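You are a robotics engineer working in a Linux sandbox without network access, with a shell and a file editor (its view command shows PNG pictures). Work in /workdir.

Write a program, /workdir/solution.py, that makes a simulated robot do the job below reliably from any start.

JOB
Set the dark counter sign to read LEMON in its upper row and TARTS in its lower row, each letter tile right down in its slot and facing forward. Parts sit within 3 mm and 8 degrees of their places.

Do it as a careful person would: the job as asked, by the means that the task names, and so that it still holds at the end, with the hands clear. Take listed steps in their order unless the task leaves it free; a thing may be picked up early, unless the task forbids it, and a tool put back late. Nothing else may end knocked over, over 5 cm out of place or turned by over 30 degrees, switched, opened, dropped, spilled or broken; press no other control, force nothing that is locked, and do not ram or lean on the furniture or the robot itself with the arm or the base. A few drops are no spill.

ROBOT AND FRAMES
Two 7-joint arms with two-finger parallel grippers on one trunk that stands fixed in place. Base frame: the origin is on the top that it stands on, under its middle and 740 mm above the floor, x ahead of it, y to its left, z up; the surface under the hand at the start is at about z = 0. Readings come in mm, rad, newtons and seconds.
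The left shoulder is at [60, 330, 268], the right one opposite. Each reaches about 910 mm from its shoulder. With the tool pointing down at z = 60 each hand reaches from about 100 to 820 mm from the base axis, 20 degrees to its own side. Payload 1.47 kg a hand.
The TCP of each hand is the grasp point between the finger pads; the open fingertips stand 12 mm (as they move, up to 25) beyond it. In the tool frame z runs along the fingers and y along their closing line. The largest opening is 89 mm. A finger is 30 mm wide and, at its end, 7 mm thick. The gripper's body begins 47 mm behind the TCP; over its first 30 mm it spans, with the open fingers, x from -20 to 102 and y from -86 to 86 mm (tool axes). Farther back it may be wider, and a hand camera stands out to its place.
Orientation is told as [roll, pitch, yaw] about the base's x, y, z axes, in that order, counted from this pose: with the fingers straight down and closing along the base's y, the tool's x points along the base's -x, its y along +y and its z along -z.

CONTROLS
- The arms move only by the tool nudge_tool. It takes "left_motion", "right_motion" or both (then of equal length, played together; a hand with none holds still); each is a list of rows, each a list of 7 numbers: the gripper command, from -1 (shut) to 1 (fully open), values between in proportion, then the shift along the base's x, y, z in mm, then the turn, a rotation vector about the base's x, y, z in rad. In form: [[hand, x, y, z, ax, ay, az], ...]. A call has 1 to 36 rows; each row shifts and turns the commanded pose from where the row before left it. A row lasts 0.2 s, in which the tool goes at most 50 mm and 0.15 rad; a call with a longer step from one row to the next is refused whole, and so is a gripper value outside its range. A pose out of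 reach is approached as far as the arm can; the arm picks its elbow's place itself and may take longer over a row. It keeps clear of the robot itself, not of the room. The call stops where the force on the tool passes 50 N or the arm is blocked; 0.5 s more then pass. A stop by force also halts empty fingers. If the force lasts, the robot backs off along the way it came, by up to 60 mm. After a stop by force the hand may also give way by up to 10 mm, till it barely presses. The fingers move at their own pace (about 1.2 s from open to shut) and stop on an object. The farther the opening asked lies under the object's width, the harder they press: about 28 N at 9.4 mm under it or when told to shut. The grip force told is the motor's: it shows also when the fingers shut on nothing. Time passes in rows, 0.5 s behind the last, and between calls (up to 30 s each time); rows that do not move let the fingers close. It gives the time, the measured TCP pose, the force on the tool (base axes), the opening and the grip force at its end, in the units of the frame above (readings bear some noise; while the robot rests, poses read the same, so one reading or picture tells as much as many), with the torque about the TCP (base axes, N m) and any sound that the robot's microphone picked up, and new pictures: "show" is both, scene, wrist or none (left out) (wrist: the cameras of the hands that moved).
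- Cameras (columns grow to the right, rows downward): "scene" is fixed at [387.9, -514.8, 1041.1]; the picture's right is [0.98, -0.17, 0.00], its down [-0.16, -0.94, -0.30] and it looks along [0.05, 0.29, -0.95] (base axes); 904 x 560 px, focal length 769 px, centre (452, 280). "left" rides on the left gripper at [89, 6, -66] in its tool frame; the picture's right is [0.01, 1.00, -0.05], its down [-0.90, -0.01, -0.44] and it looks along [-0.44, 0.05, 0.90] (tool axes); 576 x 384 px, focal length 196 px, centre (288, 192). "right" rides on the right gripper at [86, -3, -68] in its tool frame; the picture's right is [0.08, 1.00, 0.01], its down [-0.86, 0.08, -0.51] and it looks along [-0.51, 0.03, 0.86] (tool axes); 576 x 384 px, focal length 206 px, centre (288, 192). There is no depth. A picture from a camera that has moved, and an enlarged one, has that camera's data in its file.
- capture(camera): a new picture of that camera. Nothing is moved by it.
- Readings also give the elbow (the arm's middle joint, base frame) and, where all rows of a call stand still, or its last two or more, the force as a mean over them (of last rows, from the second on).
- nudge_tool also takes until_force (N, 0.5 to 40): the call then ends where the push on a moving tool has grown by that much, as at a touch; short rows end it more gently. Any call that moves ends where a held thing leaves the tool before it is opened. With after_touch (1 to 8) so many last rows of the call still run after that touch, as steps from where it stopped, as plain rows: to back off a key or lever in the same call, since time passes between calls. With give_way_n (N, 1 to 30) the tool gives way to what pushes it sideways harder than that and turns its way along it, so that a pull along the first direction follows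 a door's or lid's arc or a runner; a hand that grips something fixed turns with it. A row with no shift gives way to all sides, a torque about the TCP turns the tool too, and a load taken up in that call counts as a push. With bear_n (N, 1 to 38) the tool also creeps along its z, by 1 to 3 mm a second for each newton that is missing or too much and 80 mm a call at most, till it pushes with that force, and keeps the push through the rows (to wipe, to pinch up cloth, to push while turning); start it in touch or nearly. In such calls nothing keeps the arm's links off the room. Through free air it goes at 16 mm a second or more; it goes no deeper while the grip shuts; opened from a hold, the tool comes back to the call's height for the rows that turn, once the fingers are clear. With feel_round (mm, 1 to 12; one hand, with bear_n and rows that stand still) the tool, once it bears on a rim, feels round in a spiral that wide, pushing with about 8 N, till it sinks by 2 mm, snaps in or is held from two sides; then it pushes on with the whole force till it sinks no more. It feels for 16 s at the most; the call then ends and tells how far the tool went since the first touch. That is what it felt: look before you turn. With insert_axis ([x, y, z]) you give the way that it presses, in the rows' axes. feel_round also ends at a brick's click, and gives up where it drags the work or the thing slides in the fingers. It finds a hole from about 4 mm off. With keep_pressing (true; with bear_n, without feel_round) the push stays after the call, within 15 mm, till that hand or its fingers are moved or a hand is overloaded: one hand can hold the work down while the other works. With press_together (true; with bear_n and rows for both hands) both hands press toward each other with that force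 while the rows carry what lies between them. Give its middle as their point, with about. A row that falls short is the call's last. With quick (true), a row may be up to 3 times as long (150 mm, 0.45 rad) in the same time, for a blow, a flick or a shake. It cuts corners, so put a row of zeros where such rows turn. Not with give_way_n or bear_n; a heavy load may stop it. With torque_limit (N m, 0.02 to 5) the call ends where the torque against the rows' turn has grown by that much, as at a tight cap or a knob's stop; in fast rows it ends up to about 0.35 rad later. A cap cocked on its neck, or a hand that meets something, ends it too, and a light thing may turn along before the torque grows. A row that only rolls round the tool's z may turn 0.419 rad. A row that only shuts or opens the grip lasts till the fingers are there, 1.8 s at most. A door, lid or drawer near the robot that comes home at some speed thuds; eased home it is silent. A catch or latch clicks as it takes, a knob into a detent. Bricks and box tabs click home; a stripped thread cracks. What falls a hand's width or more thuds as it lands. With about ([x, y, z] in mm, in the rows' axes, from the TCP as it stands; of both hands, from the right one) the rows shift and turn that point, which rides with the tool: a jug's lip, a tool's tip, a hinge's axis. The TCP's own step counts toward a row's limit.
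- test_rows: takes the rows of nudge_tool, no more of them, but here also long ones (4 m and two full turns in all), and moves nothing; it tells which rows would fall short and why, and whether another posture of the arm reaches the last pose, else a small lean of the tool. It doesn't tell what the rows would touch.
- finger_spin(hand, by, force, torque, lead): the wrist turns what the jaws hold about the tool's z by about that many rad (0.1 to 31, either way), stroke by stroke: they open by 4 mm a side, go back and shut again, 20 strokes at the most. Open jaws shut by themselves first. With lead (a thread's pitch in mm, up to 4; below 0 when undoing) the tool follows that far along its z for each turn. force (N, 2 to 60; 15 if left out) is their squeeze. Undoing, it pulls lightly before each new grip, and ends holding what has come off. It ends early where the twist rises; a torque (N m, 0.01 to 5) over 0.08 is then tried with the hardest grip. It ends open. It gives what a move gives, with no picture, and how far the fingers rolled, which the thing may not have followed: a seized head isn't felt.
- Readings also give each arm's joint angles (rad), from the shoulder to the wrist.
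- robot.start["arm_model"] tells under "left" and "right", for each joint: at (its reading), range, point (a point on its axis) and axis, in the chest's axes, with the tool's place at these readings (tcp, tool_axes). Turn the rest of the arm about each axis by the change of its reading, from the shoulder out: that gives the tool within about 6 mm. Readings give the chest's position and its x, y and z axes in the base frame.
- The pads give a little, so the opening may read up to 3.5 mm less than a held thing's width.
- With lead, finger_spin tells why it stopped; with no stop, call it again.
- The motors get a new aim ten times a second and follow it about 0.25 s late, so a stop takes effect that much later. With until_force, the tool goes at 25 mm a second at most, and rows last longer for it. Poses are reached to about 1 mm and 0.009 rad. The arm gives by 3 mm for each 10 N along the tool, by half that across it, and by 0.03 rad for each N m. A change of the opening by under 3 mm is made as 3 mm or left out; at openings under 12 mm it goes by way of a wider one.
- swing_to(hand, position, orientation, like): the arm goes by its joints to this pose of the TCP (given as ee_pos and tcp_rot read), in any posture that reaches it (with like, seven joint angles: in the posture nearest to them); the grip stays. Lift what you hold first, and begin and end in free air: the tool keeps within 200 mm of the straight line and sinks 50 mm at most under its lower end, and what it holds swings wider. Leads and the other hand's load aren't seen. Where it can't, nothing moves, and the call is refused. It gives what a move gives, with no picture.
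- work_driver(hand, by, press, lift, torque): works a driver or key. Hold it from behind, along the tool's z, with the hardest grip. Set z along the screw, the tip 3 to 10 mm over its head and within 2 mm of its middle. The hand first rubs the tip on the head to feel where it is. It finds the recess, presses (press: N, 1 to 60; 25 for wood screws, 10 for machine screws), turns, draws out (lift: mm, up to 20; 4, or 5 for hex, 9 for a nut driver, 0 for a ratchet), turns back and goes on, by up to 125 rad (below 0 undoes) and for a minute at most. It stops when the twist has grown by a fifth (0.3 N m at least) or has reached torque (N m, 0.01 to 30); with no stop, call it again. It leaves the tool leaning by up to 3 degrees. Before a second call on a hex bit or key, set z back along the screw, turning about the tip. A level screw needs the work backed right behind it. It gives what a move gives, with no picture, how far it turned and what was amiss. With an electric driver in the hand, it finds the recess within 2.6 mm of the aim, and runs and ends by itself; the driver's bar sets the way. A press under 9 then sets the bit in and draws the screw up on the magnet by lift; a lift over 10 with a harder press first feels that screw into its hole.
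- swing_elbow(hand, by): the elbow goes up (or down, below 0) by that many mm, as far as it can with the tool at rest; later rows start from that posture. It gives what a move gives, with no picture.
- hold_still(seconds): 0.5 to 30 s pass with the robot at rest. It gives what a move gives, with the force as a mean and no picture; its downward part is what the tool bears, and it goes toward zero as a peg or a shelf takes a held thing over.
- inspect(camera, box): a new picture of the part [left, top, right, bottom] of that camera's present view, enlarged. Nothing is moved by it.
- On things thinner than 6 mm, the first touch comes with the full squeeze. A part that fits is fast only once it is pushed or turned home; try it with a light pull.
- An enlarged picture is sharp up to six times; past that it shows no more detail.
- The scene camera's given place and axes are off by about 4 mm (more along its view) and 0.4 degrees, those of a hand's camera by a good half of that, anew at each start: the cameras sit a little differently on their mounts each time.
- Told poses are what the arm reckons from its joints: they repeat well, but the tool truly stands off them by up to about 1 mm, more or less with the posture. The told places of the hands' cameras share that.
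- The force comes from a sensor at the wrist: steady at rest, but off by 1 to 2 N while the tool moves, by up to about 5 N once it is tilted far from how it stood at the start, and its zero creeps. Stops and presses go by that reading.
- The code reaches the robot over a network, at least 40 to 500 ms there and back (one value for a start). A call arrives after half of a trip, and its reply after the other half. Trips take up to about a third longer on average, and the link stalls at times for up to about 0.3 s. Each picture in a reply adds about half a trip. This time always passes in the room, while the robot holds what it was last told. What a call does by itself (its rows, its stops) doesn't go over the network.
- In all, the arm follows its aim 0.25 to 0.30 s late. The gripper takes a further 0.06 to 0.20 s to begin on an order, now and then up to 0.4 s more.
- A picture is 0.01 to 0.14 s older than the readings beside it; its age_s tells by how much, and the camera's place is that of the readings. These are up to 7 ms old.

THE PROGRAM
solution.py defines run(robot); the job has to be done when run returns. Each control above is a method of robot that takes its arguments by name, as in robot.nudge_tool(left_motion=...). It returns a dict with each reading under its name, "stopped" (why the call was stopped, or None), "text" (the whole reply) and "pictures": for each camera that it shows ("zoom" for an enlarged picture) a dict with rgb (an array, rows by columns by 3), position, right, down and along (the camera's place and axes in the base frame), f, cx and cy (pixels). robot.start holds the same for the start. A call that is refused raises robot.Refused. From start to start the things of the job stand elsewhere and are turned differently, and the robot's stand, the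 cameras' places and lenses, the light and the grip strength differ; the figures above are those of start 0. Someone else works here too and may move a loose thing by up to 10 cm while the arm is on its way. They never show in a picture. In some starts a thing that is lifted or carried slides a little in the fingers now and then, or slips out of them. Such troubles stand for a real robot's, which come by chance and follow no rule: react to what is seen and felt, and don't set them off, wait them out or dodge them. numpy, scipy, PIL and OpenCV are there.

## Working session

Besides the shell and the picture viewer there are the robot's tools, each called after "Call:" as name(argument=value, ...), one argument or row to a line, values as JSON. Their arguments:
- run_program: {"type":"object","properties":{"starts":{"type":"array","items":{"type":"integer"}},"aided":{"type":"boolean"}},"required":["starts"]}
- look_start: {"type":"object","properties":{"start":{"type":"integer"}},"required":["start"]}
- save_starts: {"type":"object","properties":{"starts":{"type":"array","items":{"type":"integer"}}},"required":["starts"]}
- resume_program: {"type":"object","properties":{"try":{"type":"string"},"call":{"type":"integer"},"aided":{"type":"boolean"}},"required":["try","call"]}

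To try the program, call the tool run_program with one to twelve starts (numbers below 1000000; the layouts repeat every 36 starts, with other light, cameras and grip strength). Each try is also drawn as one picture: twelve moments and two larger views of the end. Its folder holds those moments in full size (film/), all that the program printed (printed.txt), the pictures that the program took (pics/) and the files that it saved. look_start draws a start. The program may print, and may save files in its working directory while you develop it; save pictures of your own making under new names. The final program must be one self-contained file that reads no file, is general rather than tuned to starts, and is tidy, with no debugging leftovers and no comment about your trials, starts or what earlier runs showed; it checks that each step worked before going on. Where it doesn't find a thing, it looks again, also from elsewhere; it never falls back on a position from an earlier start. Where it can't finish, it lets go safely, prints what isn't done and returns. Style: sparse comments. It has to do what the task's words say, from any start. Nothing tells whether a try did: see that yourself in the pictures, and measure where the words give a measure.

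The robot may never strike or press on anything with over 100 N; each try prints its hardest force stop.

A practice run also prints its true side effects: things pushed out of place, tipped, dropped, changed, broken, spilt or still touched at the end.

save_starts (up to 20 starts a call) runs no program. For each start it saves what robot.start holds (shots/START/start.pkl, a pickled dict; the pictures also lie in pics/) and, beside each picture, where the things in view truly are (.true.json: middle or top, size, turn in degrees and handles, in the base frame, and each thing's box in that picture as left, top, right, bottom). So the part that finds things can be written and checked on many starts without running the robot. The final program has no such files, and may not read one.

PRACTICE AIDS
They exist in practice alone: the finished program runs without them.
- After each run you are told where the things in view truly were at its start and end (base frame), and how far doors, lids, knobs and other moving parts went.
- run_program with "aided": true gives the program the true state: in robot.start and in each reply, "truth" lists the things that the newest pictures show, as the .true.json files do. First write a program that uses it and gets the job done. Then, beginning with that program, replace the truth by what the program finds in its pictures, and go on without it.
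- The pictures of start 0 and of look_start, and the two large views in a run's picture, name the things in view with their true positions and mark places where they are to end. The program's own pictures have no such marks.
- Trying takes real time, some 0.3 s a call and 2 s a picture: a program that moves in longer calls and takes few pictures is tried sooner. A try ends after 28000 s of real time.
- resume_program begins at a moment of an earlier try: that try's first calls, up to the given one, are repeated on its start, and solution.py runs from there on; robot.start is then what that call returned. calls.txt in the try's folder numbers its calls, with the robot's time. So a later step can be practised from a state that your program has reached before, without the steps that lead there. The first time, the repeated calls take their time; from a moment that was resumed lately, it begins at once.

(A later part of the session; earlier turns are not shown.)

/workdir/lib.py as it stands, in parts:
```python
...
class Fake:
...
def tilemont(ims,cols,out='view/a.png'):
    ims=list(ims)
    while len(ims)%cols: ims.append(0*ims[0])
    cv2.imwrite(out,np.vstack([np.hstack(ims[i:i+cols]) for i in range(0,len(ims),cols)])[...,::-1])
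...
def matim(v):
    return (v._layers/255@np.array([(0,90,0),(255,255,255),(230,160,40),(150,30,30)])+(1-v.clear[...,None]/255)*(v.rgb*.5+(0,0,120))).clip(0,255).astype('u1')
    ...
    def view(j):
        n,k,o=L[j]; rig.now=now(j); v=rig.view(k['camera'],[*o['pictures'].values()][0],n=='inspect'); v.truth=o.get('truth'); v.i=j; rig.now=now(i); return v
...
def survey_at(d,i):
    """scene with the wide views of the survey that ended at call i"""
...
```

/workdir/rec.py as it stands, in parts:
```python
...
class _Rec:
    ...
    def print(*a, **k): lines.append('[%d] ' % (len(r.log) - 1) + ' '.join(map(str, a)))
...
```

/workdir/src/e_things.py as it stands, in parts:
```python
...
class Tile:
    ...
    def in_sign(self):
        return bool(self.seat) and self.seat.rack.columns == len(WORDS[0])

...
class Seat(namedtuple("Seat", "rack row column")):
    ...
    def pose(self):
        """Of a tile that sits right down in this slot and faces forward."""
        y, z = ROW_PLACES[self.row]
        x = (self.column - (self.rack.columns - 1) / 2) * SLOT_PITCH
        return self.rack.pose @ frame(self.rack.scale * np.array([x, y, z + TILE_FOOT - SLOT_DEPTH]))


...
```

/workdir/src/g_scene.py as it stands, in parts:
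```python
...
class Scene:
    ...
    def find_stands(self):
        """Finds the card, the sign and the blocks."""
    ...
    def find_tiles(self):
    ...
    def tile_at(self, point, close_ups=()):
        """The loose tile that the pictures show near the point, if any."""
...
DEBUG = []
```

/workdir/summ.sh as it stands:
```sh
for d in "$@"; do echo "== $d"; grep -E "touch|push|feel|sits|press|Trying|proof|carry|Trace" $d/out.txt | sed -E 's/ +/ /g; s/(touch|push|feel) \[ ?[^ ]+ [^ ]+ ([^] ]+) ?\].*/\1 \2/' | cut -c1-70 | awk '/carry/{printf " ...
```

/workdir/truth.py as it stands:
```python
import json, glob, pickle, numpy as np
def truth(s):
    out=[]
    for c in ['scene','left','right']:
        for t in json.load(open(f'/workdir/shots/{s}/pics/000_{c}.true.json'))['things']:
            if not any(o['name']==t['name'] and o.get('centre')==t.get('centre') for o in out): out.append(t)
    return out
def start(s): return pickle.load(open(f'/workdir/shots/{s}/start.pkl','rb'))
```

Call:
run_program(
  starts=[25,26,27,28,30,31],
  aided=true,
)

```text
start 25: the program ran to its end; ended at 1934 s after 926 calls; force stops 0; side effects: none; picture: runs/029_start25/film.png
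truly, at the start (base frame, mm): counter sign middle [357.0, 15.0, 24.0], turned 103.0 degrees; letter t tile middle [751.0, -92.0, 25.0], turned -89.0 degrees; letter a tile middle [559.0, 101.0, 65.0], turned 153.0 degrees; letter r tile middle [114.0, 167.0, 65.0], turned 159.0 degrees; letter t tile middle [544.0, -44.0, 6.0], turned 169.0 degrees; letter s tile middle [543.0, -116.0, 25.0], turned -65.0 degrees; letter l tile middle [53.0, 129.0, 25.0], turned 38.0 degrees; letter e tile middle [136.0, 105.0, 37.0], turned 158.0 degrees; letter m tile middle [194.0, 136.0, 65.0], turned 158.0 degrees; letter o tile middle [635.0, 63.0, 65.0], turned 153.0 degrees; letter n tile middle [212.0, 1.0, 25.0], turned -117.0 degrees; sign card middle [570.0, 305.0, 94.0], turned -3.0 degrees; letter h tile middle [234.0, 120.0, 65.0], turned -22.0 degrees; letter p tile middle [597.0, 82.0, 65.0], turned -27.0 degrees; letter block middle [604.0, 48.0, 24.0], turned -27.0 degrees; letter u tile middle [674.0, 43.0, 65.0], turned -27.0 degrees
truly, at the end (base frame, mm): counter sign middle [355.0, 5.0, 24.0], turned 100.0 degrees; letter t tile middle [393.0, -75.0, 37.0], turned 100.0 degrees; letter a tile middle [385.0, -33.0, 37.0], turned 101.0 degrees; letter r tile middle [378.0, 9.0, 37.0], turned 100.0 degrees; letter t tile middle [370.0, 51.0, 37.0], turned 100.0 degrees; letter s tile middle [362.0, 94.0, 37.0], turned 100.0 degrees; letter l tile middle [343.0, -84.0, 65.0], turned 100.0 degrees; letter e tile middle [336.0, -42.0, 65.0], turned 101.0 degrees; letter m tile middle [328.0, 0.0, 65.0], turned 100.0 degrees; letter o tile middle [320.0, 42.0, 65.0], turned 102.0 degrees; letter n tile middle [313.0, 85.0, 65.0], turned 101.0 degrees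; letter p tile middle [597.0, 82.0, 65.0], turned -27.0 degrees; letter h tile middle [234.0, 120.0, 65.0], turned -22.0 degrees; letter block middle [604.0, 48.0, 24.0], turned -27.0 degrees; sign card middle [570.0, 305.0, 94.0], turned -3.0 degrees; letter u tile middle [674.0, 43.0, 65.0], turned -27.0 degrees
09] surveyed 14 280.1
[143] Trying again: a tile is not seen where it should be
[191] surveyed 14 464.6
[207] Trying again: a move ended early: stopped in row 15 (right hand): the held thing left the tool; the commanded pose is now the measured one
[207] Trying again: the tile has left the fingers
[243] surveyed 14 599.6
[245] rival [398. -64.  42.] 0.28 0 50
[247] rival [397. -64.  41.] 0.19 0 37
[269] Trying again: the tile touches too early
[276] Trying again: the tile touches too early
[283] Trying again: the tile touches too early
[325] surveyed 13 771.7
[327] Trying again: a swing ended early: stopped (right hand): the held thing left the tool; the commanded pose is now the measured one
[327] Trying again: the tile has left the fingers
[399] surveyed 14 926.1
[401] rival [400. -64.  42.] 0.42 1.0 50
[926] The sign reads LEMON TARTS.
[926] calls 927 pics 244 real 2026 cpu 529 MB 575

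start 26: the program ran to its end; ended at 1158 s after 655 calls; force stops 0; side effects: none; picture: runs/029_start26/film.png
truly, at the start (base frame, mm): counter sign middle [305.0, 153.0, 25.0], turned -99.0 degrees; letter t tile middle [66.0, -205.0, 26.0], turned -37.0 degrees; letter a tile middle [406.0, 401.0, 67.0], turned 76.0 degrees; letter r tile middle [209.0, -127.0, 67.0], turned 90.0 degrees; letter t tile middle [77.0, -55.0, 26.0], turned 2.0 degrees; letter s tile middle [96.0, 36.0, 26.0], turned -161.0 degrees; letter l tile middle [377.0, 499.0, 38.0], turned 76.0 degrees; letter e tile middle [208.0, -39.0, 67.0], turned -90.0 degrees; letter m tile middle [367.0, 456.0, 38.0], turned 76.0 degrees; letter o tile middle [427.0, 487.0, 67.0], turned -103.0 degrees; letter n tile middle [185.0, 354.0, 26.0], turned -122.0 degrees; letter c tile middle [417.0, 444.0, 67.0], turned -104.0 degrees; sign card middle [540.0, 5.0, 89.0], turned -103.0 degrees; lid middle [629.0, 599.0, 165.0], turned -107.0 degrees; letter h tile middle [396.0, 359.0, 67.0], turned -104.0 degrees; letter p tile middle [208.0, -83.0, 67.0], turned -90.0 degrees
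truly, at the end (base frame, mm): counter sign middle [303.0, 154.0, 25.0], turned -100.0 degrees; letter t tile middle [272.0, 115.0, 38.0], turned -100.0 degrees; letter a tile middle [287.0, 202.0, 38.0], turned -100.0 degrees; letter r tile middle [280.0, 158.0, 38.0], turned -100.0 degrees; letter t tile middle [294.0, 245.0, 38.0], turned -100.0 degrees; letter s tile middle [265.0, 71.0, 38.0], turned -100.0 degrees; letter l tile middle [346.0, 236.0, 67.0], turned -100.0 degrees; letter e tile middle [337.0, 193.0, 67.0], turned -100.0 degrees; letter m tile middle [331.0, 149.0, 67.0], turned -99.0 degrees; letter o tile middle [323.0, 106.0, 67.0], turned -98.0 degrees; letter n tile middle [316.0, 63.0, 67.0], turned -99.0 degrees; letter h tile middle [396.0, 359.0, 67.0], turned -104.0 degrees; letter p tile middle [208.0, -83.0, 67.0], turned -89.0 degrees; letter c tile middle [416.0, 444.0, 67.0], turned -104.0 degrees; letter block middle [384.0, 429.0, 25.0], turned -104.0 degrees; sign card middle [540.0, 5.0, 89.0], turned -103.0 degrees
[76] surveyed 16 138.5
[106] rival [686. 631.  32.] 0.39 0 61
[110] rival [660. 615.  32.] 0.75 0.63 63
[116] rival [661. 615.  32.] 0.6 0.47 57
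[118] rival [662. 615.  32.] 0.61 0.59 61
[193] Trying again: a move ended early: stopped in row 12 (left hand): the held thing left the tool; the commanded pose is now the measured one
[193] Trying again: the tile has left the fingers
[233] surveyed 14 415.1
[235] rival [274. 114.  44.] 0.48 1.0 50
[397] Trying again: the way up was interrupted
[397] Trying again: the tile has left the fingers
[464] surveyed 14 829.6
[655] The sign reads LEMON TARTS.
[655] calls 656 pics 198 real 1198 cpu 267 MB 511

start 27: the program ran to its end; ended at 1071 s after 521 calls; force stops 0; side effects: none; picture: runs/029_start27/film.png
truly, at the start (base frame, mm): counter sign middle [311.0, -152.0, 16.0], turned 38.0 degrees; letter t tile middle [367.0, -418.0, 17.0], turned -90.0 degrees; letter a tile middle [64.0, 197.0, 57.0], turned 140.0 degrees; letter r tile middle [64.0, 130.0, 29.0], turned -40.0 degrees; letter t tile middle [321.0, -332.0, 17.0], turned -47.0 degrees; letter s tile middle [274.0, -299.0, 17.0], turned -180.0 degrees; letter l tile middle [30.0, 158.0, 29.0], turned 140.0 degrees; letter e tile middle [130.0, 141.0, 57.0], turned 140.0 degrees; letter m tile middle [467.0, -279.0, 57.0], turned -57.0 degrees; letter o tile middle [420.0, -206.0, 57.0], turned 123.0 degrees; letter n tile middle [97.0, -48.0, 17.0], turned 104.0 degrees; letter u tile middle [490.0, -316.0, 57.0], turned -57.0 degrees; letter p tile middle [443.0, -243.0, 57.0], turned -57.0 degrees; letter block middle [432.0, -276.0, 16.0], turned -57.0 degrees; sign card middle [576.0, -101.0, 79.0], turned -78.0 degrees; letter h tile middle [163.0, 113.0, 57.0], turned -40.0 degrees
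truly, at the end (base frame, mm): counter sign middle [310.0, -153.0, 16.0], turned 38.0 degrees; letter t tile middle [256.0, -225.0, 29.0], turned 38.0 degrees; letter a tile middle [290.0, -199.0, 29.0], turned 38.0 degrees; letter r tile middle [324.0, -172.0, 29.0], turned 38.0 degrees; letter t tile middle [359.0, -145.0, 29.0], turned 38.0 degrees; letter s tile middle [393.0, -118.0, 29.0], turned 38.0 degrees; letter l tile middle [224.0, -185.0, 57.0], turned 38.0 degrees; letter e tile middle [258.0, -158.0, 57.0], turned 38.0 degrees; letter m tile middle [293.0, -131.0, 57.0], turned 38.0 degrees; letter o tile middle [327.0, -105.0, 57.0], turned 38.0 degrees; letter n tile middle [361.0, -78.0, 57.0], turned 38.0 degrees; letter p tile middle [443.0, -242.0, 57.0], turned -57.0 degrees; letter u tile middle [490.0, -316.0, 57.0], turned -57.0 degrees; letter block middle [431.0, -275.0, 16.0], turned -57.0 degrees; sign card middle [576.0, -101.0, 79.0], turned -78.0 degrees; letter h tile middle [163.0, 113.0, 57.0], turned -40.0 degrees
[98] surveyed 14 212.1
[521] The sign reads LEMON TARTS.
[521] calls 522 pics 146 real 1036 cpu 171 MB 450

start 28: the program ran to its end; ended at 950 s after 524 calls; force stops 0; side effects: none; picture: runs/029_start28/film.png
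truly, at the start (base frame, mm): counter sign middle [245.0, -201.0, 17.0], turned -73.0 degrees; letter t tile middle [219.0, -586.0, 18.0], turned -180.0 degrees; letter a tile middle [143.0, 25.0, 29.0], turned 108.0 degrees; letter r tile middle [178.0, 80.0, 57.0], turned 107.0 degrees; letter t tile middle [380.0, -489.0, 29.0], turned 96.0 degrees; letter s tile middle [231.0, -386.0, 18.0], turned -180.0 degrees; letter l tile middle [426.0, -441.0, 57.0], turned -84.0 degrees; letter e tile middle [204.0, -1.0, 57.0], turned 108.0 degrees; letter m tile middle [130.0, 65.0, 29.0], turned -72.0 degrees; letter o tile middle [434.0, -526.0, 57.0], turned -85.0 degrees; letter n tile middle [116.0, -166.0, 18.0], turned -132.0 degrees; letter p tile middle [430.0, -483.0, 57.0], turned -84.0 degrees; letter u tile middle [439.0, -568.0, 57.0], turned -84.0 degrees; letter block middle [405.0, -507.0, 17.0], turned -84.0 degrees; letter h tile middle [217.0, -42.0, 57.0], turned -72.0 degrees; sign card middle [547.0, -299.0, 86.0], turned -68.0 degrees
truly, at the end (base frame, mm): counter sign middle [243.0, -202.0, 17.0], turned -73.0 degrees; letter t tile middle [196.0, -127.0, 29.0], turned -73.0 degrees; letter a tile middle [208.0, -169.0, 29.0], turned -73.0 degrees; letter r tile middle [221.0, -209.0, 29.0], turned -73.0 degrees; letter t tile middle [234.0, -250.0, 29.0], turned -73.0 degrees; letter s tile middle [247.0, -291.0, 29.0], turned -72.0 degrees; letter l tile middle [244.0, -113.0, 57.0], turned -74.0 degrees; letter e tile middle [256.0, -153.0, 57.0], turned -73.0 degrees; letter m tile middle [269.0, -194.0, 58.0], turned -73.0 degrees; letter o tile middle [282.0, -235.0, 57.0], turned -73.0 degrees; letter n tile middle [295.0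, -276.0, 57.0], turned -73.0 degrees; letter h tile middle [217.0, -41.0, 57.0], turned -72.0 degrees; letter c tile middle [191.0, 40.0, 57.0], turned -72.0 degrees; letter block middle [172.0, 12.0, 17.0], turned -72.0 degrees; letter u tile middle [438.0, -568.0, 57.0], turned -84.0 degrees; letter p tile middle [429.0, -483.0, 57.0], turned -84.0 degrees
[85] surveyed 14 157.8
[524] The sign reads LEMON TARTS.
[524] calls 525 pics 135 real 992 cpu 157 MB 414

start 30: the program ran to its end; ended at 812 s after 516 calls; force stops 0; side effects: none; picture: runs/029_start30/film.png
truly, at the start (base frame, mm): counter sign middle [363.0, -49.0, 18.0], turned -141.0 degrees; letter t tile middle [517.0, -399.0, 19.0], turned 146.0 degrees; letter a tile middle [535.0, -180.0, 60.0], turned 147.0 degrees; letter r tile middle [153.0, 69.0, 31.0], turned 139.0 degrees; letter t tile middle [403.0, -322.0, 19.0], turned -101.0 degrees; letter s tile middle [376.0, -277.0, 19.0], turned 52.0 degrees; letter l tile middle [6.0, 158.0, 19.0], turned -67.0 degrees; letter e tile middle [153.0, 139.0, 60.0], turned 140.0 degrees; letter m tile middle [222.0, 81.0, 60.0], turned 140.0 degrees; letter o tile middle [610.0, -230.0, 60.0], turned 146.0 degrees; letter n tile middle [202.0, -33.0, 19.0], turned -35.0 degrees; letter h tile middle [256.0, 52.0, 60.0], turned -40.0 degrees; letter c tile middle [187.0, 110.0, 60.0], turned -40.0 degrees; letter p tile middle [572.0, -205.0, 60.0], turned -34.0 degrees; letter block middle [186.0, 73.0, 18.0], turned -40.0 degrees; letter block middle [575.0, -241.0, 18.0], turned -34.0 degrees
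truly, at the end (base frame, mm): counter sign middle [362.0, -49.0, 18.0], turned -141.0 degrees; letter t tile middle [312.0, -58.0, 31.0], turned -141.0 degrees; letter a tile middle [382.0, -1.0, 31.0], turned -141.0 degrees; letter r tile middle [347.0, -30.0, 31.0], turned -141.0 degrees; letter t tile middle [417.0, 27.0, 31.0], turned -141.0 degrees; letter s tile middle [277.0, -86.0, 31.0], turned -141.0 degrees; letter l tile middle [450.0, -14.0, 60.0], turned -141.0 degrees; letter e tile middle [415.0, -42.0, 60.0], turned -141.0 degrees; letter m tile middle [380.0, -71.0, 60.0], turned -141.0 degrees; letter o tile middle [346.0, -99.0, 60.0], turned -141.0 degrees; letter n tile middle [310.0, -127.0, 60.0], turned -141.0 degrees; letter h tile middle [256.0, 52.0, 60.0], turned -40.0 degrees; letter c tile middle [187.0, 110.0, 60.0], turned -40.0 degrees; letter block middle [186.0, 74.0, 18.0], turned -40.0 degrees; lid middle [264.0, 477.0, 147.0], turned -48.0 degrees
[83] surveyed 14 138.6
[516] The sign reads LEMON TARTS.
[516] calls 517 pics 138 real 878 cpu 153 MB 431

start 31: the program ran to its end; ended at 1288 s after 737 calls; force stops 0; side effects: none; picture: runs/029_start31/film.png
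truly, at the start (base frame, mm): counter sign middle [285.0, -186.0, 25.0], turned -160.0 degrees; letter t tile middle [471.0, -477.0, 26.0], turned 165.0 degrees; letter a tile middle [202.0, 110.0, 66.0], turned 123.0 degrees; letter r tile middle [370.0, -357.0, 38.0], turned -51.0 degrees; letter t tile middle [182.0, 46.0, 38.0], turned 121.0 degrees; letter s tile middle [303.0, -395.0, 26.0], turned -74.0 degrees; letter l tile middle [20.0, 140.0, 26.0], turned -34.0 degrees; letter e tile middle [438.0, -359.0, 66.0], turned 130.0 degrees; letter m tile middle [249.0, 37.0, 66.0], turned 123.0 degrees; letter o tile middle [383.0, -290.0, 66.0], turned 129.0 degrees; letter n tile middle [87.0, -89.0, 26.0], turned -68.0 degrees; letter p tile middle [410.0, -325.0, 66.0], turned -51.0 degrees; letter u tile middle [465.0, -393.0, 66.0], turned -51.0 degrees; letter block middle [402.0, -359.0, 25.0], turned -51.0 degrees; sign card middle [570.0, -76.0, 90.0], turned -71.0 degrees; letter h tile middle [273.0, 0.0, 66.0], turned -57.0 degrees
truly, at the end (base frame, mm): counter sign middle [283.0, -185.0, 25.0], turned -159.0 degrees; letter t tile middle [356.0, -131.0, 38.0], turned -159.0 degrees; letter a tile middle [315.0, -147.0, 38.0], turned -159.0 degrees; letter r tile middle [274.0, -163.0, 38.0], turned -159.0 degrees; letter t tile middle [233.0, -179.0, 38.0], turned -159.0 degrees; letter s tile middle [192.0, -195.0, 38.0], turned -159.0 degrees; letter l tile middle [375.0, -180.0, 66.0], turned -159.0 degrees; letter e tile middle [333.0, -195.0, 66.0], turned -159.0 degrees; letter m tile middle [293.0, -211.0, 66.0], turned -159.0 degrees; letter o tile middle [252.0, -227.0, 66.0], turned -159.0 degrees; letter n tile middle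 [211.0, -243.0, 66.0], turned -159.0 degrees; letter h tile middle [273.0, 0.0, 66.0], turned -57.0 degrees; letter c tile middle [225.0, 74.0, 66.0], turned -57.0 degrees; letter u tile middle [465.0, -393.0, 66.0], turned -51.0 degrees; letter block middle [214.0, 41.0, 25.0], turned -57.0 degrees; letter p tile middle [410.0, -324.0, 66.0], turned -51.0 degrees
[76] surveyed 14 143.0
[321] Trying again: a swing ended early: stopped (right hand): the held thing left the tool; the commanded pose is now the measured one
[321] Trying again: the tile has left the fingers
[385] surveyed 14 660.1
[393] Trying again: a tile is not seen where it should be
[453] surveyed 14 797.7
[519] Trying again: the tile seems to have slid in the fingers
[737] The sign reads LEMON TARTS.
[737] calls 738 pics 205 real 1339 cpu 293 MB 549
```

```bash
cd /workdir && export OMP_NUM_THREADS=1 OPENBLAS_NUM_THREADS=1 && grep -v bear runs/029_start25/out.txt | cut -c1-150 | sed -n 1,120p; sh summ.sh runs/029_start25 runs/029_start26 runs/029_start31
```

```text
[109] calibrated [0.95 0.99 0.99 0.87 0.99 1.   0.94 1.   1.   1.   1.   1.  ] [357.   14.7  -1.4] 225.5 [0.7 0.5 1.2 0.4 1.2 0.3]
[109] surveyed 14 280.1
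[137] carry T [544. -50.   5.] right 4.5 [ 0.   0.9 -0.5] [399. -64.  42.] 339.3
[140]    tile 1.0 54 [-1.4  0.2  0. ] 0.2
[142]    tile 0.0 18 [0.4 2.  0. ] 1.5
[143] Trying again: a tile is not seen where it should be
[191] surveyed 14 464.6
[194] carry T [470. -51.   5.] right 4.1 [ 0.   0.7 -0.7] [399. -65.  42.] 489.3
[196]    tile 1.0 46 [0.6 0.1 0. ] 0.0
[198]    tile 1.0 46 [-0.1  0.2  0. ] 0.0
[200]    width 0.1 [-0.6, 0.2, 0.2] 27.9
[204]    grip 3.65 [0.8 0.  0.8] 0.5
[205]    rack 0.99 121 [ 0.5  0.9 -0.1] 0.1
[207] Trying again: a move ended early: stopped in row 15 (right hand): the held thing left the tool; the commanded pose is now the measured one
[207] Trying again: the tile has left the fingers
[243] surveyed 14 599.6
[245] rival [398. -64.  42.] 0.28 0 50
[247] rival [397. -64.  41.] 0.19 0 37
[247] carry T [752. -92.  30.] right 1.6 [-0.5  0.  -0.9] [400. -64.  42.] 622.1
[251]    tile 1.0 42 [-1.6  0.1  0. ] 0.0
[253]    tile 1.0 45 [0.  0.2 0. ] 0.2
[255]    width 0.1 [-0.4, 0.2, 0.6] 27.8
[263]    grip 3.82 [1.  0.  0.2] 0.2
[264]    rack 0.8 44 [-1.   0.   0.1] 0.2
[266]    grip 3.72 [0.7 0.  0.2] 0.3
[267]    rack 0.96 28 [-0.2  0.4  0.2] 0.1
[269] Trying again: the tile touches too early
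[271]    grip 3.75 [0.9 0.  0.1] 0.2
[272]    rack 0.8 22 [ 0.2 -0.2  0.1] 0.1
[274]    rack 0.96 27 [-0.2  0.3  0.2] 0.1
[276] Trying again: the tile touches too early
[278]    grip 3.75 [ 0.8  0.  -0.3] 0.0
[279]    rack 0.8 22 [-0.  -0.2  0.1] 0.1
[281]    rack 0.96 28 [0.3 0.4 0.2] 0.1
[283] Trying again: the tile touches too early
[325] surveyed 13 771.7
[327] Trying again: a swing ended early: stopped (right hand): the held thing left the tool; the commanded pose is now the measured one
[327] Trying again: the tile has left the fingers
[399] surveyed 14 926.1
[401] rival [400. -64.  42.] 0.42 1.0 50
[403] carry T [-133. -206.    5.] left 5.3 [ 0.   0.7 -0.7] [ 225. -150.   30.] 955.9
[411]    tile 1.0 46 [0.7 0.8 0. ] 0.1
[413]    tile 1.0 46 [-0.2  0.4  0. ] 0.1
[415]    width 0.1 [0.2, 0.0, 0.1] 27.5
[421]    grip 3.5 [-0.1  0.   1.2] 9.5
[426]    grip 3.44 [-0.2  0.  -0.2] 0.0
[430]    grip 3.51 [0.3 0.  0.1] 0.2
[436]    tile 1.0 38 [-2. -1.  0.] 0.2
[436] carry T [389. -67.  31.] left 5.7 [ 0.   0.9 -0.5] [250. -75.  30.] 1047.8
[438]    tile 1.0 32 [-0.1 -0.6  0. ] 0.1
[440]    tile 0.94 17 [-4.7  0.   0. ] 0.0
[442]    width 0.1 [-0.5, -0.1, -0.2] 28.2
[447]    grip 4.19 [-6.3  0.  11.6] 5.7
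[449]    grip 4.0 [ 0.8  0.  -0.4] 0.1
[452]    grip 4.11 [ 0.4  0.  -0.4] 0.0
[458]    tile 1.0 50 [ 0.1 -0.   0. ] 0.2
[458] carry T [ 223. -151.    5.] left 4.0 [ 0.   0.7 -0.7] [400. -64.  42.] 1098.2
[461]    tile 1.0 46 [-0.4  0.1  0. ] 0.2
[463]    tile 1.0 46 [-0.5  0.1  0. ] 0.1
[465]    width 0.1 [-0.6, 0.1, -0.2] 28.2
[472]    grip 3.61 [-0.1  0.   0.5] 0.4
[473]    rack 0.99 160 [-0.6  0.5 -0.1] 0.3
[475]    grip 3.54 [0.3 0.  0.6] 0.4
[476]    rack 1.0 85 [0.2 0.4 0.2] 0.2
[478]    touch [ 0.7 -0.1  9.2] [-0.1, 0.7, 0.5] 1155.4
[487]    push [ 0.4 -0.3  0.9]
[490]    rack 1.0 44 [1.1 0.3 0.9] 0.0
[490]    sits 3.32 -0.5 -4.0
[493]    rack 1.0 116 [-1.3 -1.  -0.4] 0.3
[503]    press 1.0
[505]    press 0.8
[507]    press 0.8
[509]    press 0.8
[512] carry T [250. -75.  30.] left 0.9 [ 0.  0. -1.] [370.  61.  42.] 1204.1
[514]    tile 1.0 27 [0.6 0.5 0. ] 0.3
[516]    tile 1.0 47 [-0.2  0.   0. ] 0.7
[518]    width 0.1 [-0.3, 0.4, -0.6] 27.7
[524]    grip 3.98 [-0.4  0.   4.3] 1.4
[526]    grip 3.98 [0.1 0.  0.2] 0.2
[527]    rack 1.0 114 [-0.  -0.1 -0.2] 0.0
[529]    grip 3.81 [ 0.2  0.  -0. ] 0.3
[530]    rack 1.0 69 [-0.1  0.3 -0.1] 0.0
[532]    touch [0.4 0.  8.9] [-0.5, 0.8, -0.4] 1243.5
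[538]    push [0.2 0.5 7.4]
[539]    feel [ 0.7 -3.5  2.3] False
[546]    rack 0.72 58 [-2.7 -4.5  0. ] 0.4
[546]    sits 3.85 3.5 0.6
[549]    rack 1.0 145 [ 1.  -1.   0.1] 0.0
[558]    press 0.7
[561] carry R [115. 166.  70.] right 1.1 [ 0.  0. -1.] [378.  14.  42.] 1302.0
[569]    rack 0.99 244 [-1.   1.3  1.5] 0.1
[569]    tile 1.0 45 [ 0.1 -0.   0. ] 0.6
[571]    rack 0.99 210 [0.2 0.1 1.7] 0.0
[571]    tile 1.0 45 [-0.1  0.1  0. ] 1.0
[573]    width 0.1 [-0.7, -0.3, -0.5] 27.5
[577]    grip 3.9 [-0.3  0.   0.4] 0.3
[578]    rack 0.96 155 [-0.6  0.8  0.6] 0.1
[580]    grip 3.63 [0.3 0.  0.4] 0.4
[581]    rack 0.93 132 [ 0.2 -0.1  0.7] 0.1
[583]    touch [-0.3  0.7  8.2] [-0.3, 0.8, -1.8] 1347.2
[592]    push [-0.1 -0.2  1.1]
[595]    rack 0.95 142 [ 0.1 -0.3  0.8] 0.1
[595]    sits 3.51 0.5 1.1
[596] carry S [ 544. -117.   30.] right 0.5 [ 0.  0. -1.] [359.  98.  43.] 1362.6
[598]    tile 1.0 45 [-0.   0.4  0. ] 0.2
[600]    tile 0.94 47 [0.1 0.1 0. ] 0.1
[602]    width 0.1 [-0.1, -0.2, -0.3] 28.1
[606]    grip 3.94 [-0.1  0.   0.2] 1.6
[607]    rack 1.0 152 [-0.6 -0.9  0.5] 0.1
[609]    grip 3.9 [ 1.8  0.  -1.2] 2.4
[610]    rack 1.0 96 [0.2 0.3 0.6] 0.0
[612]    touch [0.  1.1 7.3] [-0.1, 0.9, -0.5] 1397.1
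[621]    push [ 0.   1.1 -0.6]
[624]    rack 1.0 82 [-0.3 -0.4  0.7] 0.0
[624]    sits 3.65 0.5 0.0
[625] carry A [560. 100.  70.] left 0.8 [ 0.  0. -1.] [386. -28.  43.] 1412.4
[628]    rack 1.0 186 [-1.   0.6  0.8] 0.6
[628]    tile 0.95 19 [-0.1  0.   0. ] 0.8
[630]    rack 1.0 77 [0.5 0.1 0.7] 0.0
[630]    tile 1.0 16 [-0.1  0.1  0. ] 1.2
== runs/029_start25

[137]T ! a tile is not seen where it should be
[194]T ! a move ended early: stopped in row 15 (right hand) ! the tile has left the fingers
[247]T ! the tile touches too early ! the tile touches too early ! the tile touches too early ! a swing ended early: stopped (right hand): the hel ! the tile has left the fingers
[403]T
[436]T
[458]T touch 9.2 push 0.9 sits 3.32 -0.5 -4.0 press 1.0 press 0.8 press 0.8 press 0.8
[512]T touch 8.9 push 7.4 feel 2.3 sits 3.85 3.5 0.6 press 0.7
[561]R touch 8.2 push 1.1 sits 3.51 0.5 1.1
[596]S touch 7.3 push -0.6 sits 3.65 0.5 0.0
[625]A touch 9.4 push 5.5 press 1.1 press 0.9 press 1.1 press 1.1
[675]N touch 8.6 push 5.8 press 0.3
[716]O touch 7.7 push 6.7 feel 3.7 press -0.0
[761]L touch 8.3 push 2.4 press 1.2 press 1.2 press 1.2 press 1.2
[816]E touch 7.2 push 3.4 press 0.6
[871]M touch 8.4 push 5.8 press 0.1 proofread TTRSANOLEM
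== runs/029_start26

[125]T touch 10. push 1.4 sits 3.86 2.0 0.0 press 0.1
[171]T ! a move ended early: stopped in row 12 (left hand): ! the tile has left the fingers
[243]None
[266]N touch 8.7 push 0.3 sits 3.93 1.0 0.0
[294]S touch 8.2 push -0.3 sits 3.55 0.5 1.1
[322]A touch 8.5 push 0.3 sits 3.67 0.2 1.7
[353]R touch 8.4 push 0. sits 3.58 0.8 0.0
[389]T ! the way up was interrupted ! the tile has left the fingers
[468]T touch 7.7 push 0.1 sits 3.58 0.5 0.6
[497]M touch 8.5 push -0.1 sits 3.82 0.2 2.3
[534]L touch 7.2 push -1. sits 3.51 0.8 2.3
[563]O touch 7.9 push 8. feel 3.2 sits 3.7 0.5 1.7
[596]E touch 9.6 push 1.7 press 0.1 proofread NTARSTMLOE
== runs/029_start31

[105]N touch 7.9 push -0.9 sits 4.03 1.2 -0.6
[136]S touch 10.3 push 5.3 press 0.2
[182]A touch 8.6 push 4.7 press 0.4
[230]R touch 8.7 push 4.1 press 0.5
[278]T touch 9.8 push 1.5 sits 3.61 1.0 1.7
[308]L ! a swing ended early: stopped (right hand): the hel ! the tile has left the fingers
[387]None ! a tile is not seen where it should be
[455]None
[476]None
[503]T ! the tile seems to have slid in the fingers touch 8.1 push 0.6 sits 3.5 0.8 0.0
[538]O touch 14.1 push 8.9 press 0.6
[589]E touch 9.2 push 6.2 press 1.6 press 1.6 press 1.6 press 1.6
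[643]M touch 8. push 6. feel 2.2 press 0.1
[695]L touch 7.8 push 0.3 sits 3.6 0.5 0.0 proofread NARTSTOEML
```

```bash
cd /workdir && export OMP_NUM_THREADS=1 OPENBLAS_NUM_THREADS=1 && cat > t_25.py <<'E'
exec(open('lib.py').read())
d='runs/029_start25'
st,sc,rig=survey_at(d,243); sc.find_stands(); sc.find_tiles()
t=[t for t in sc.tiles if t.in_sign()][0]; print(t.pose)
vs=[st.view(i) for i in (245,247,264,267)]
for x in vs[0].truth:
    if 't tile' in x['name']: print(x)
sc.tiles.remove(t)
for k in (1,2):
    r=sc.tile_at(t.pose[:3,3],vs[:k]); print(r and r.pose,DEBUG[-1])
    r=sc.tile_at(t.pose[:3,3]+10*Z,vs[:k]); print(r and r.pose,DEBUG[-1])
tilemont([v.rgb for v in vs]+[matim(v) for v in vs[:2]],2)
E
python3 t_25.py
```

```text
[[ -0.23  -0.97   0.   400.  ]
 [  0.97  -0.23   0.   -63.93]
 [  0.     0.     1.    41.95]
 [  0.     0.     0.     1.  ]]
{'name': 'letter t tile', 'centre': [751.0, -92.0, 25.0], 'size': [34.0, 13.0, 52.0], 'yaw': -89.0, 'tilt': 0, 'foot_top_z': [-1.0, 51.0]}
{'name': 'letter t tile', 'centre': [397.0, -65.0, 28.0], 'size': [34.0, 13.0, 52.0], 'yaw': 105.0, 'tilt': 90, 'foot_top_z': [21.0, 34.0]}
None (array([400.  , -63.93,  41.95]), [(-357, np.float64(-0.22)), (-735, np.float64(-0.28)), (-765, np.float64(-0.27)), (-897, np.float64(-0.29)), (-1364, np.float64(-0.36))], array([], dtype=float64))
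None (array([400.  , -63.93,  51.95]), [(-558, np.float64(-0.27)), (-886, np.float64(-0.29)), (-914, np.float64(-0.3)), (-1053, np.float64(-0.31)), (-1537, np.float64(-0.38))], array([], dtype=float64))
None (array([400.  , -63.93,  41.95]), [(-481, np.float64(-0.2)), (-829, np.float64(-0.26)), (-858, np.float64(-0.25)), (-996, np.float64(-0.26)), (-1510, np.float64(-0.34))], array([], dtype=float64))
None (array([400.  , -63.93,  51.95]), [(-688, np.float64(-0.23)), (-1046, np.float64(-0.3)), (-1111, np.float64(-0.3)), (-1312, np.float64(-0.32)), (-1920, np.float64(-0.4))], array([], dtype=float64))
```

View /workdir/view/a.png

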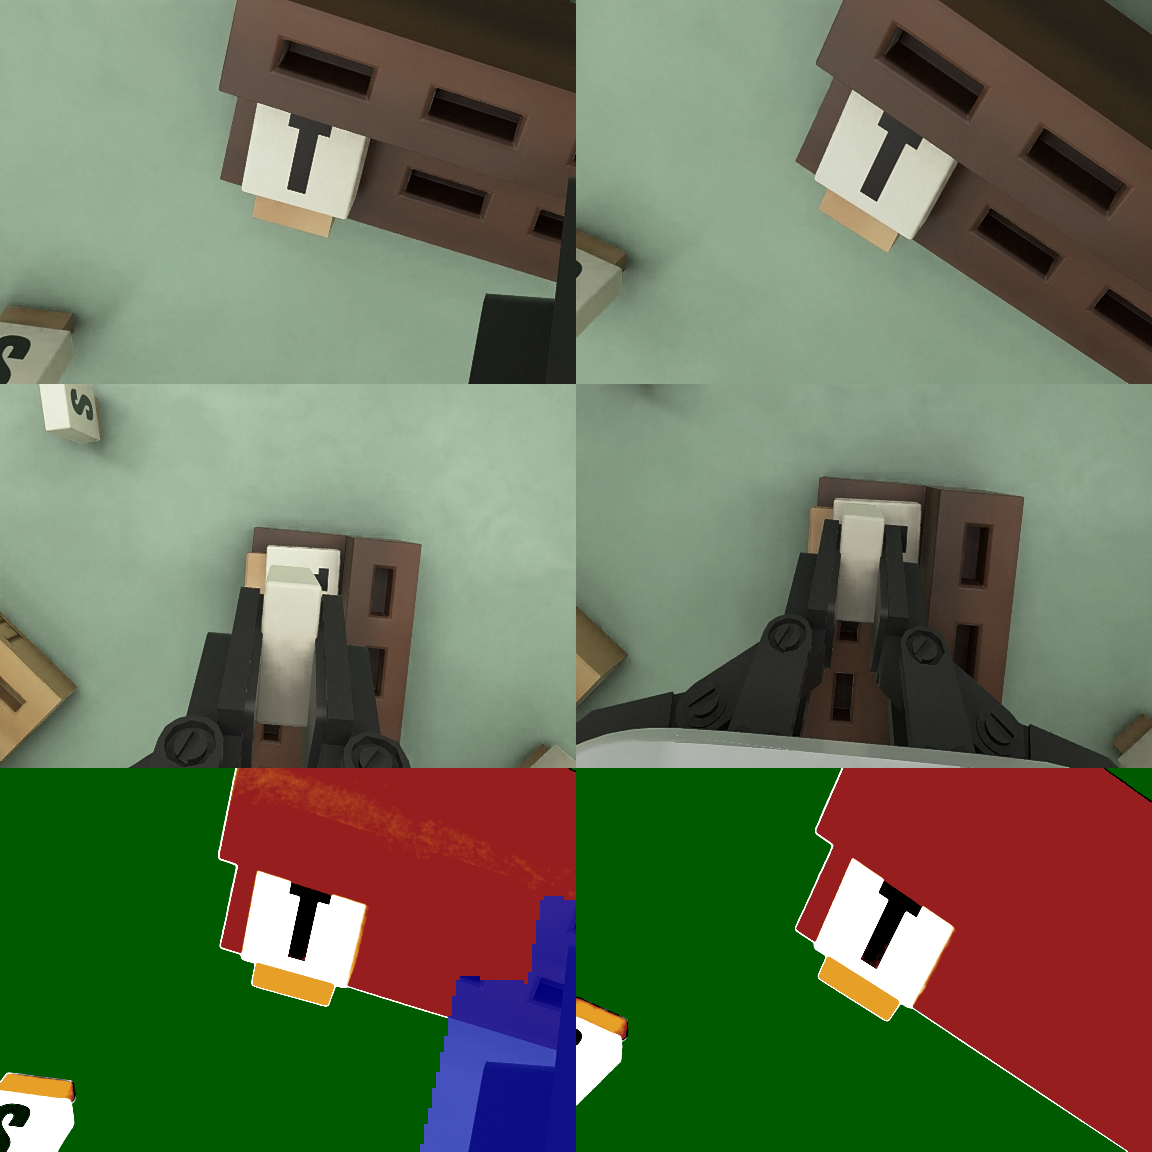

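```bash
cd /workdir && cat t_surv.py && sed -n 1,122p src/a_geometry.py
```

```text
"""stored survey results against the truth"""
exec(open('lib.py').read())
import sys,re
def yaw(T): return np.degrees(np.arctan2(T[1,0],T[0,0]))
for d in sys.argv[1:]:
    try: SS=pickle.load(open(d+'/states.pkl','rb')); L=pickle.load(open(d+'/log.pkl','rb'))
    except FileNotFoundError: continue
    T=logtruth(L); out=[]
    for i in [int(m) for m in re.findall(r'\[(\d+)\] surveyed',open(d+'/out.txt').read())][:6]:
        S=SS[min(k for k in SS if k>i)]; t=[t for t in T if 'card' in t['name']]
        if not S['card'] or not t: out.append('%d nocard'%i); continue
        P,s=S['card']; t=t[0]
        out.append('%d: %s %.1f L%.0f n%d/%d c%d'%(i,((P[:3,3]-t['centre'])@P[:3,:2]).round(),(yaw(P)-t['yaw']+180)%360-180,s*300-t['size'][0],len(S['tiles']),len(S['racks']),len(S['clutter'])))
    print(d[5:],*out,sep=' | ')
"""Sets the counter sign to LEMON / TARTS: maps the counter, reads the tiles, seats and checks each."""
import itertools
from collections import namedtuple
from functools import cached_property

import cv2
import numpy as np
from scipy import ndimage
from scipy.spatial.transform import Rotation

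WORDS = ("LEMON", "TARTS")
HANDS = ("left", "right")
X, Y, Z = np.eye(3)
TOOL_DOWN = np.diag([-1.0, 1.0, -1.0])
FULL_OPEN = 89.0


class Trouble(Exception):
    """A step did not work."""


class Surprise(Trouble):
    """Things are not as the map has them; the robot has to look again before it goes on."""


# ---------------------------------------------------------------- geometry

def turn(vector):
    return Rotation.from_rotvec(vector).as_matrix()


def turn_of(matrix):
    return Rotation.from_matrix(matrix).as_rotvec()


def norm(v):
    return np.sqrt(np.sum(np.square(v), axis=-1))


def unit(v):
    return v / np.maximum(norm(v), 1e-9)[..., None]


def wrap(angle):
    return (angle + np.pi) % (2 * np.pi) - np.pi


def angle_between(a, b):
    return float(norm(turn_of(a[:3, :3] @ b[:3, :3].T)))


def frame(position=(0, 0, 0), axes=np.eye(3)):
    position, axes = np.asarray(position, float), np.asarray(axes, float)
    T = np.zeros(np.broadcast_shapes(position.shape[:-1], axes.shape[:-2]) + (4, 4))
    T[..., :3, :3], T[..., :3, 3], T[..., 3, 3] = axes, position, 1
    return T


def inverse(T):
    return np.linalg.inv(T)


def apply(T, points):
    return np.asarray(points, float) @ np.swapaxes(T[..., :3, :3], -1, -2) + T[..., None, :3, 3]


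def shifted(T, shift):
    return frame(T[..., :3, 3] + shift, T[..., :3, :3])


def grid(*axes):
    return np.stack(np.meshgrid(*axes, indexing="ij"), -1).reshape(-1, len(axes)).astype(float)


def box(T, low, high, rounding=0.0):
    """A solid (frame, half sizes, radius of its upright edges) between two corners given in T."""
    low, high = np.asarray(low, float), np.asarray(high, float)
    return T @ frame((low + high) / 2), np.abs(high - low) / 2, rounding


def corners(solid):
    return apply(solid[0], grid((-1, 1), (-1, 1), (-1, 1)) * solid[1])


def distance_to(solids, points):
    """Signed distance from each point to the nearest solid."""
    flat = points.reshape(-1, 3)
    best = np.full(len(flat), 150.0)
    for T, half, rounding in solids:
        q = np.abs((flat - T[:3, 3]) @ T[:3, :3]) - half
        near = np.flatnonzero((q[:, 0] < best) & (q[:, 1] < best) & (q[:, 2] < best))
        a, b, c = q[near, 0] + rounding, q[near, 1] + rounding, q[near, 2]
        side = np.hypot(np.maximum(a, 0), np.maximum(b, 0)) + np.minimum(np.maximum(a, b), 0) - rounding
        d = np.hypot(np.maximum(side, 0), np.maximum(c, 0)) + np.minimum(np.maximum(side, c), 0)
        best[near] = np.minimum(best[near], d)
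    return best.reshape(points.shape[:-1])


def hidden(eyes, points, solids, grow=0.0):
    """Whether a solid, grown by so much, lies between each eye and its point."""
    rays = eyes - points
    out = np.zeros(rays.shape[:-1], bool)
    points, rays = np.broadcast_to(points, rays.shape).reshape(-1, 3), rays.reshape(-1, 3)
    aside = np.array([rays[:, 1], -rays[:, 0]]) / (np.hypot(rays[:, 0], rays[:, 1]) + 1e-9)
    passing = aside[0] * points[:, 0] + aside[1] * points[:, 1]
    for T, half, rounding in solids:
        axes, near = T[:3, :3], np.flatnonzero(np.abs(T[:2, 3] @ aside - passing) < norm(half + grow))
        if rounding:
            axes = np.c_[axes, axes @ unit(X + Y), axes @ unit(X - Y)]
            half = np.r_[half, [(half[0] + half[1] - 2 * rounding) / np.sqrt(2) + rounding] * 2]
        offsets, slopes = axes.T @ (points[near] - T[:3, 3]).T, axes.T @ rays[near].T + 1e-9
        middles, spans = -offsets / slopes, (half + grow)[:, None] / np.abs(slopes)
        out.flat[near[(middles - spans).max(0, initial=0) < (middles + spans).min(0, initial=1)]] = True
    return out


def behind_balls(eye, points, balls):
    rays = points - eye
    to_ball = balls[:, :3] - eye
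    along = np.clip(unit(rays) @ to_ball.T, 0, norm(rays)[:, None])
    miss = norm(to_ball) ** 2 - 2 * along * (unit(rays) @ to_ball.T) + along ** 2
    return ((miss < balls[:, 3] ** 2) & (along > 0)).any(1)
```

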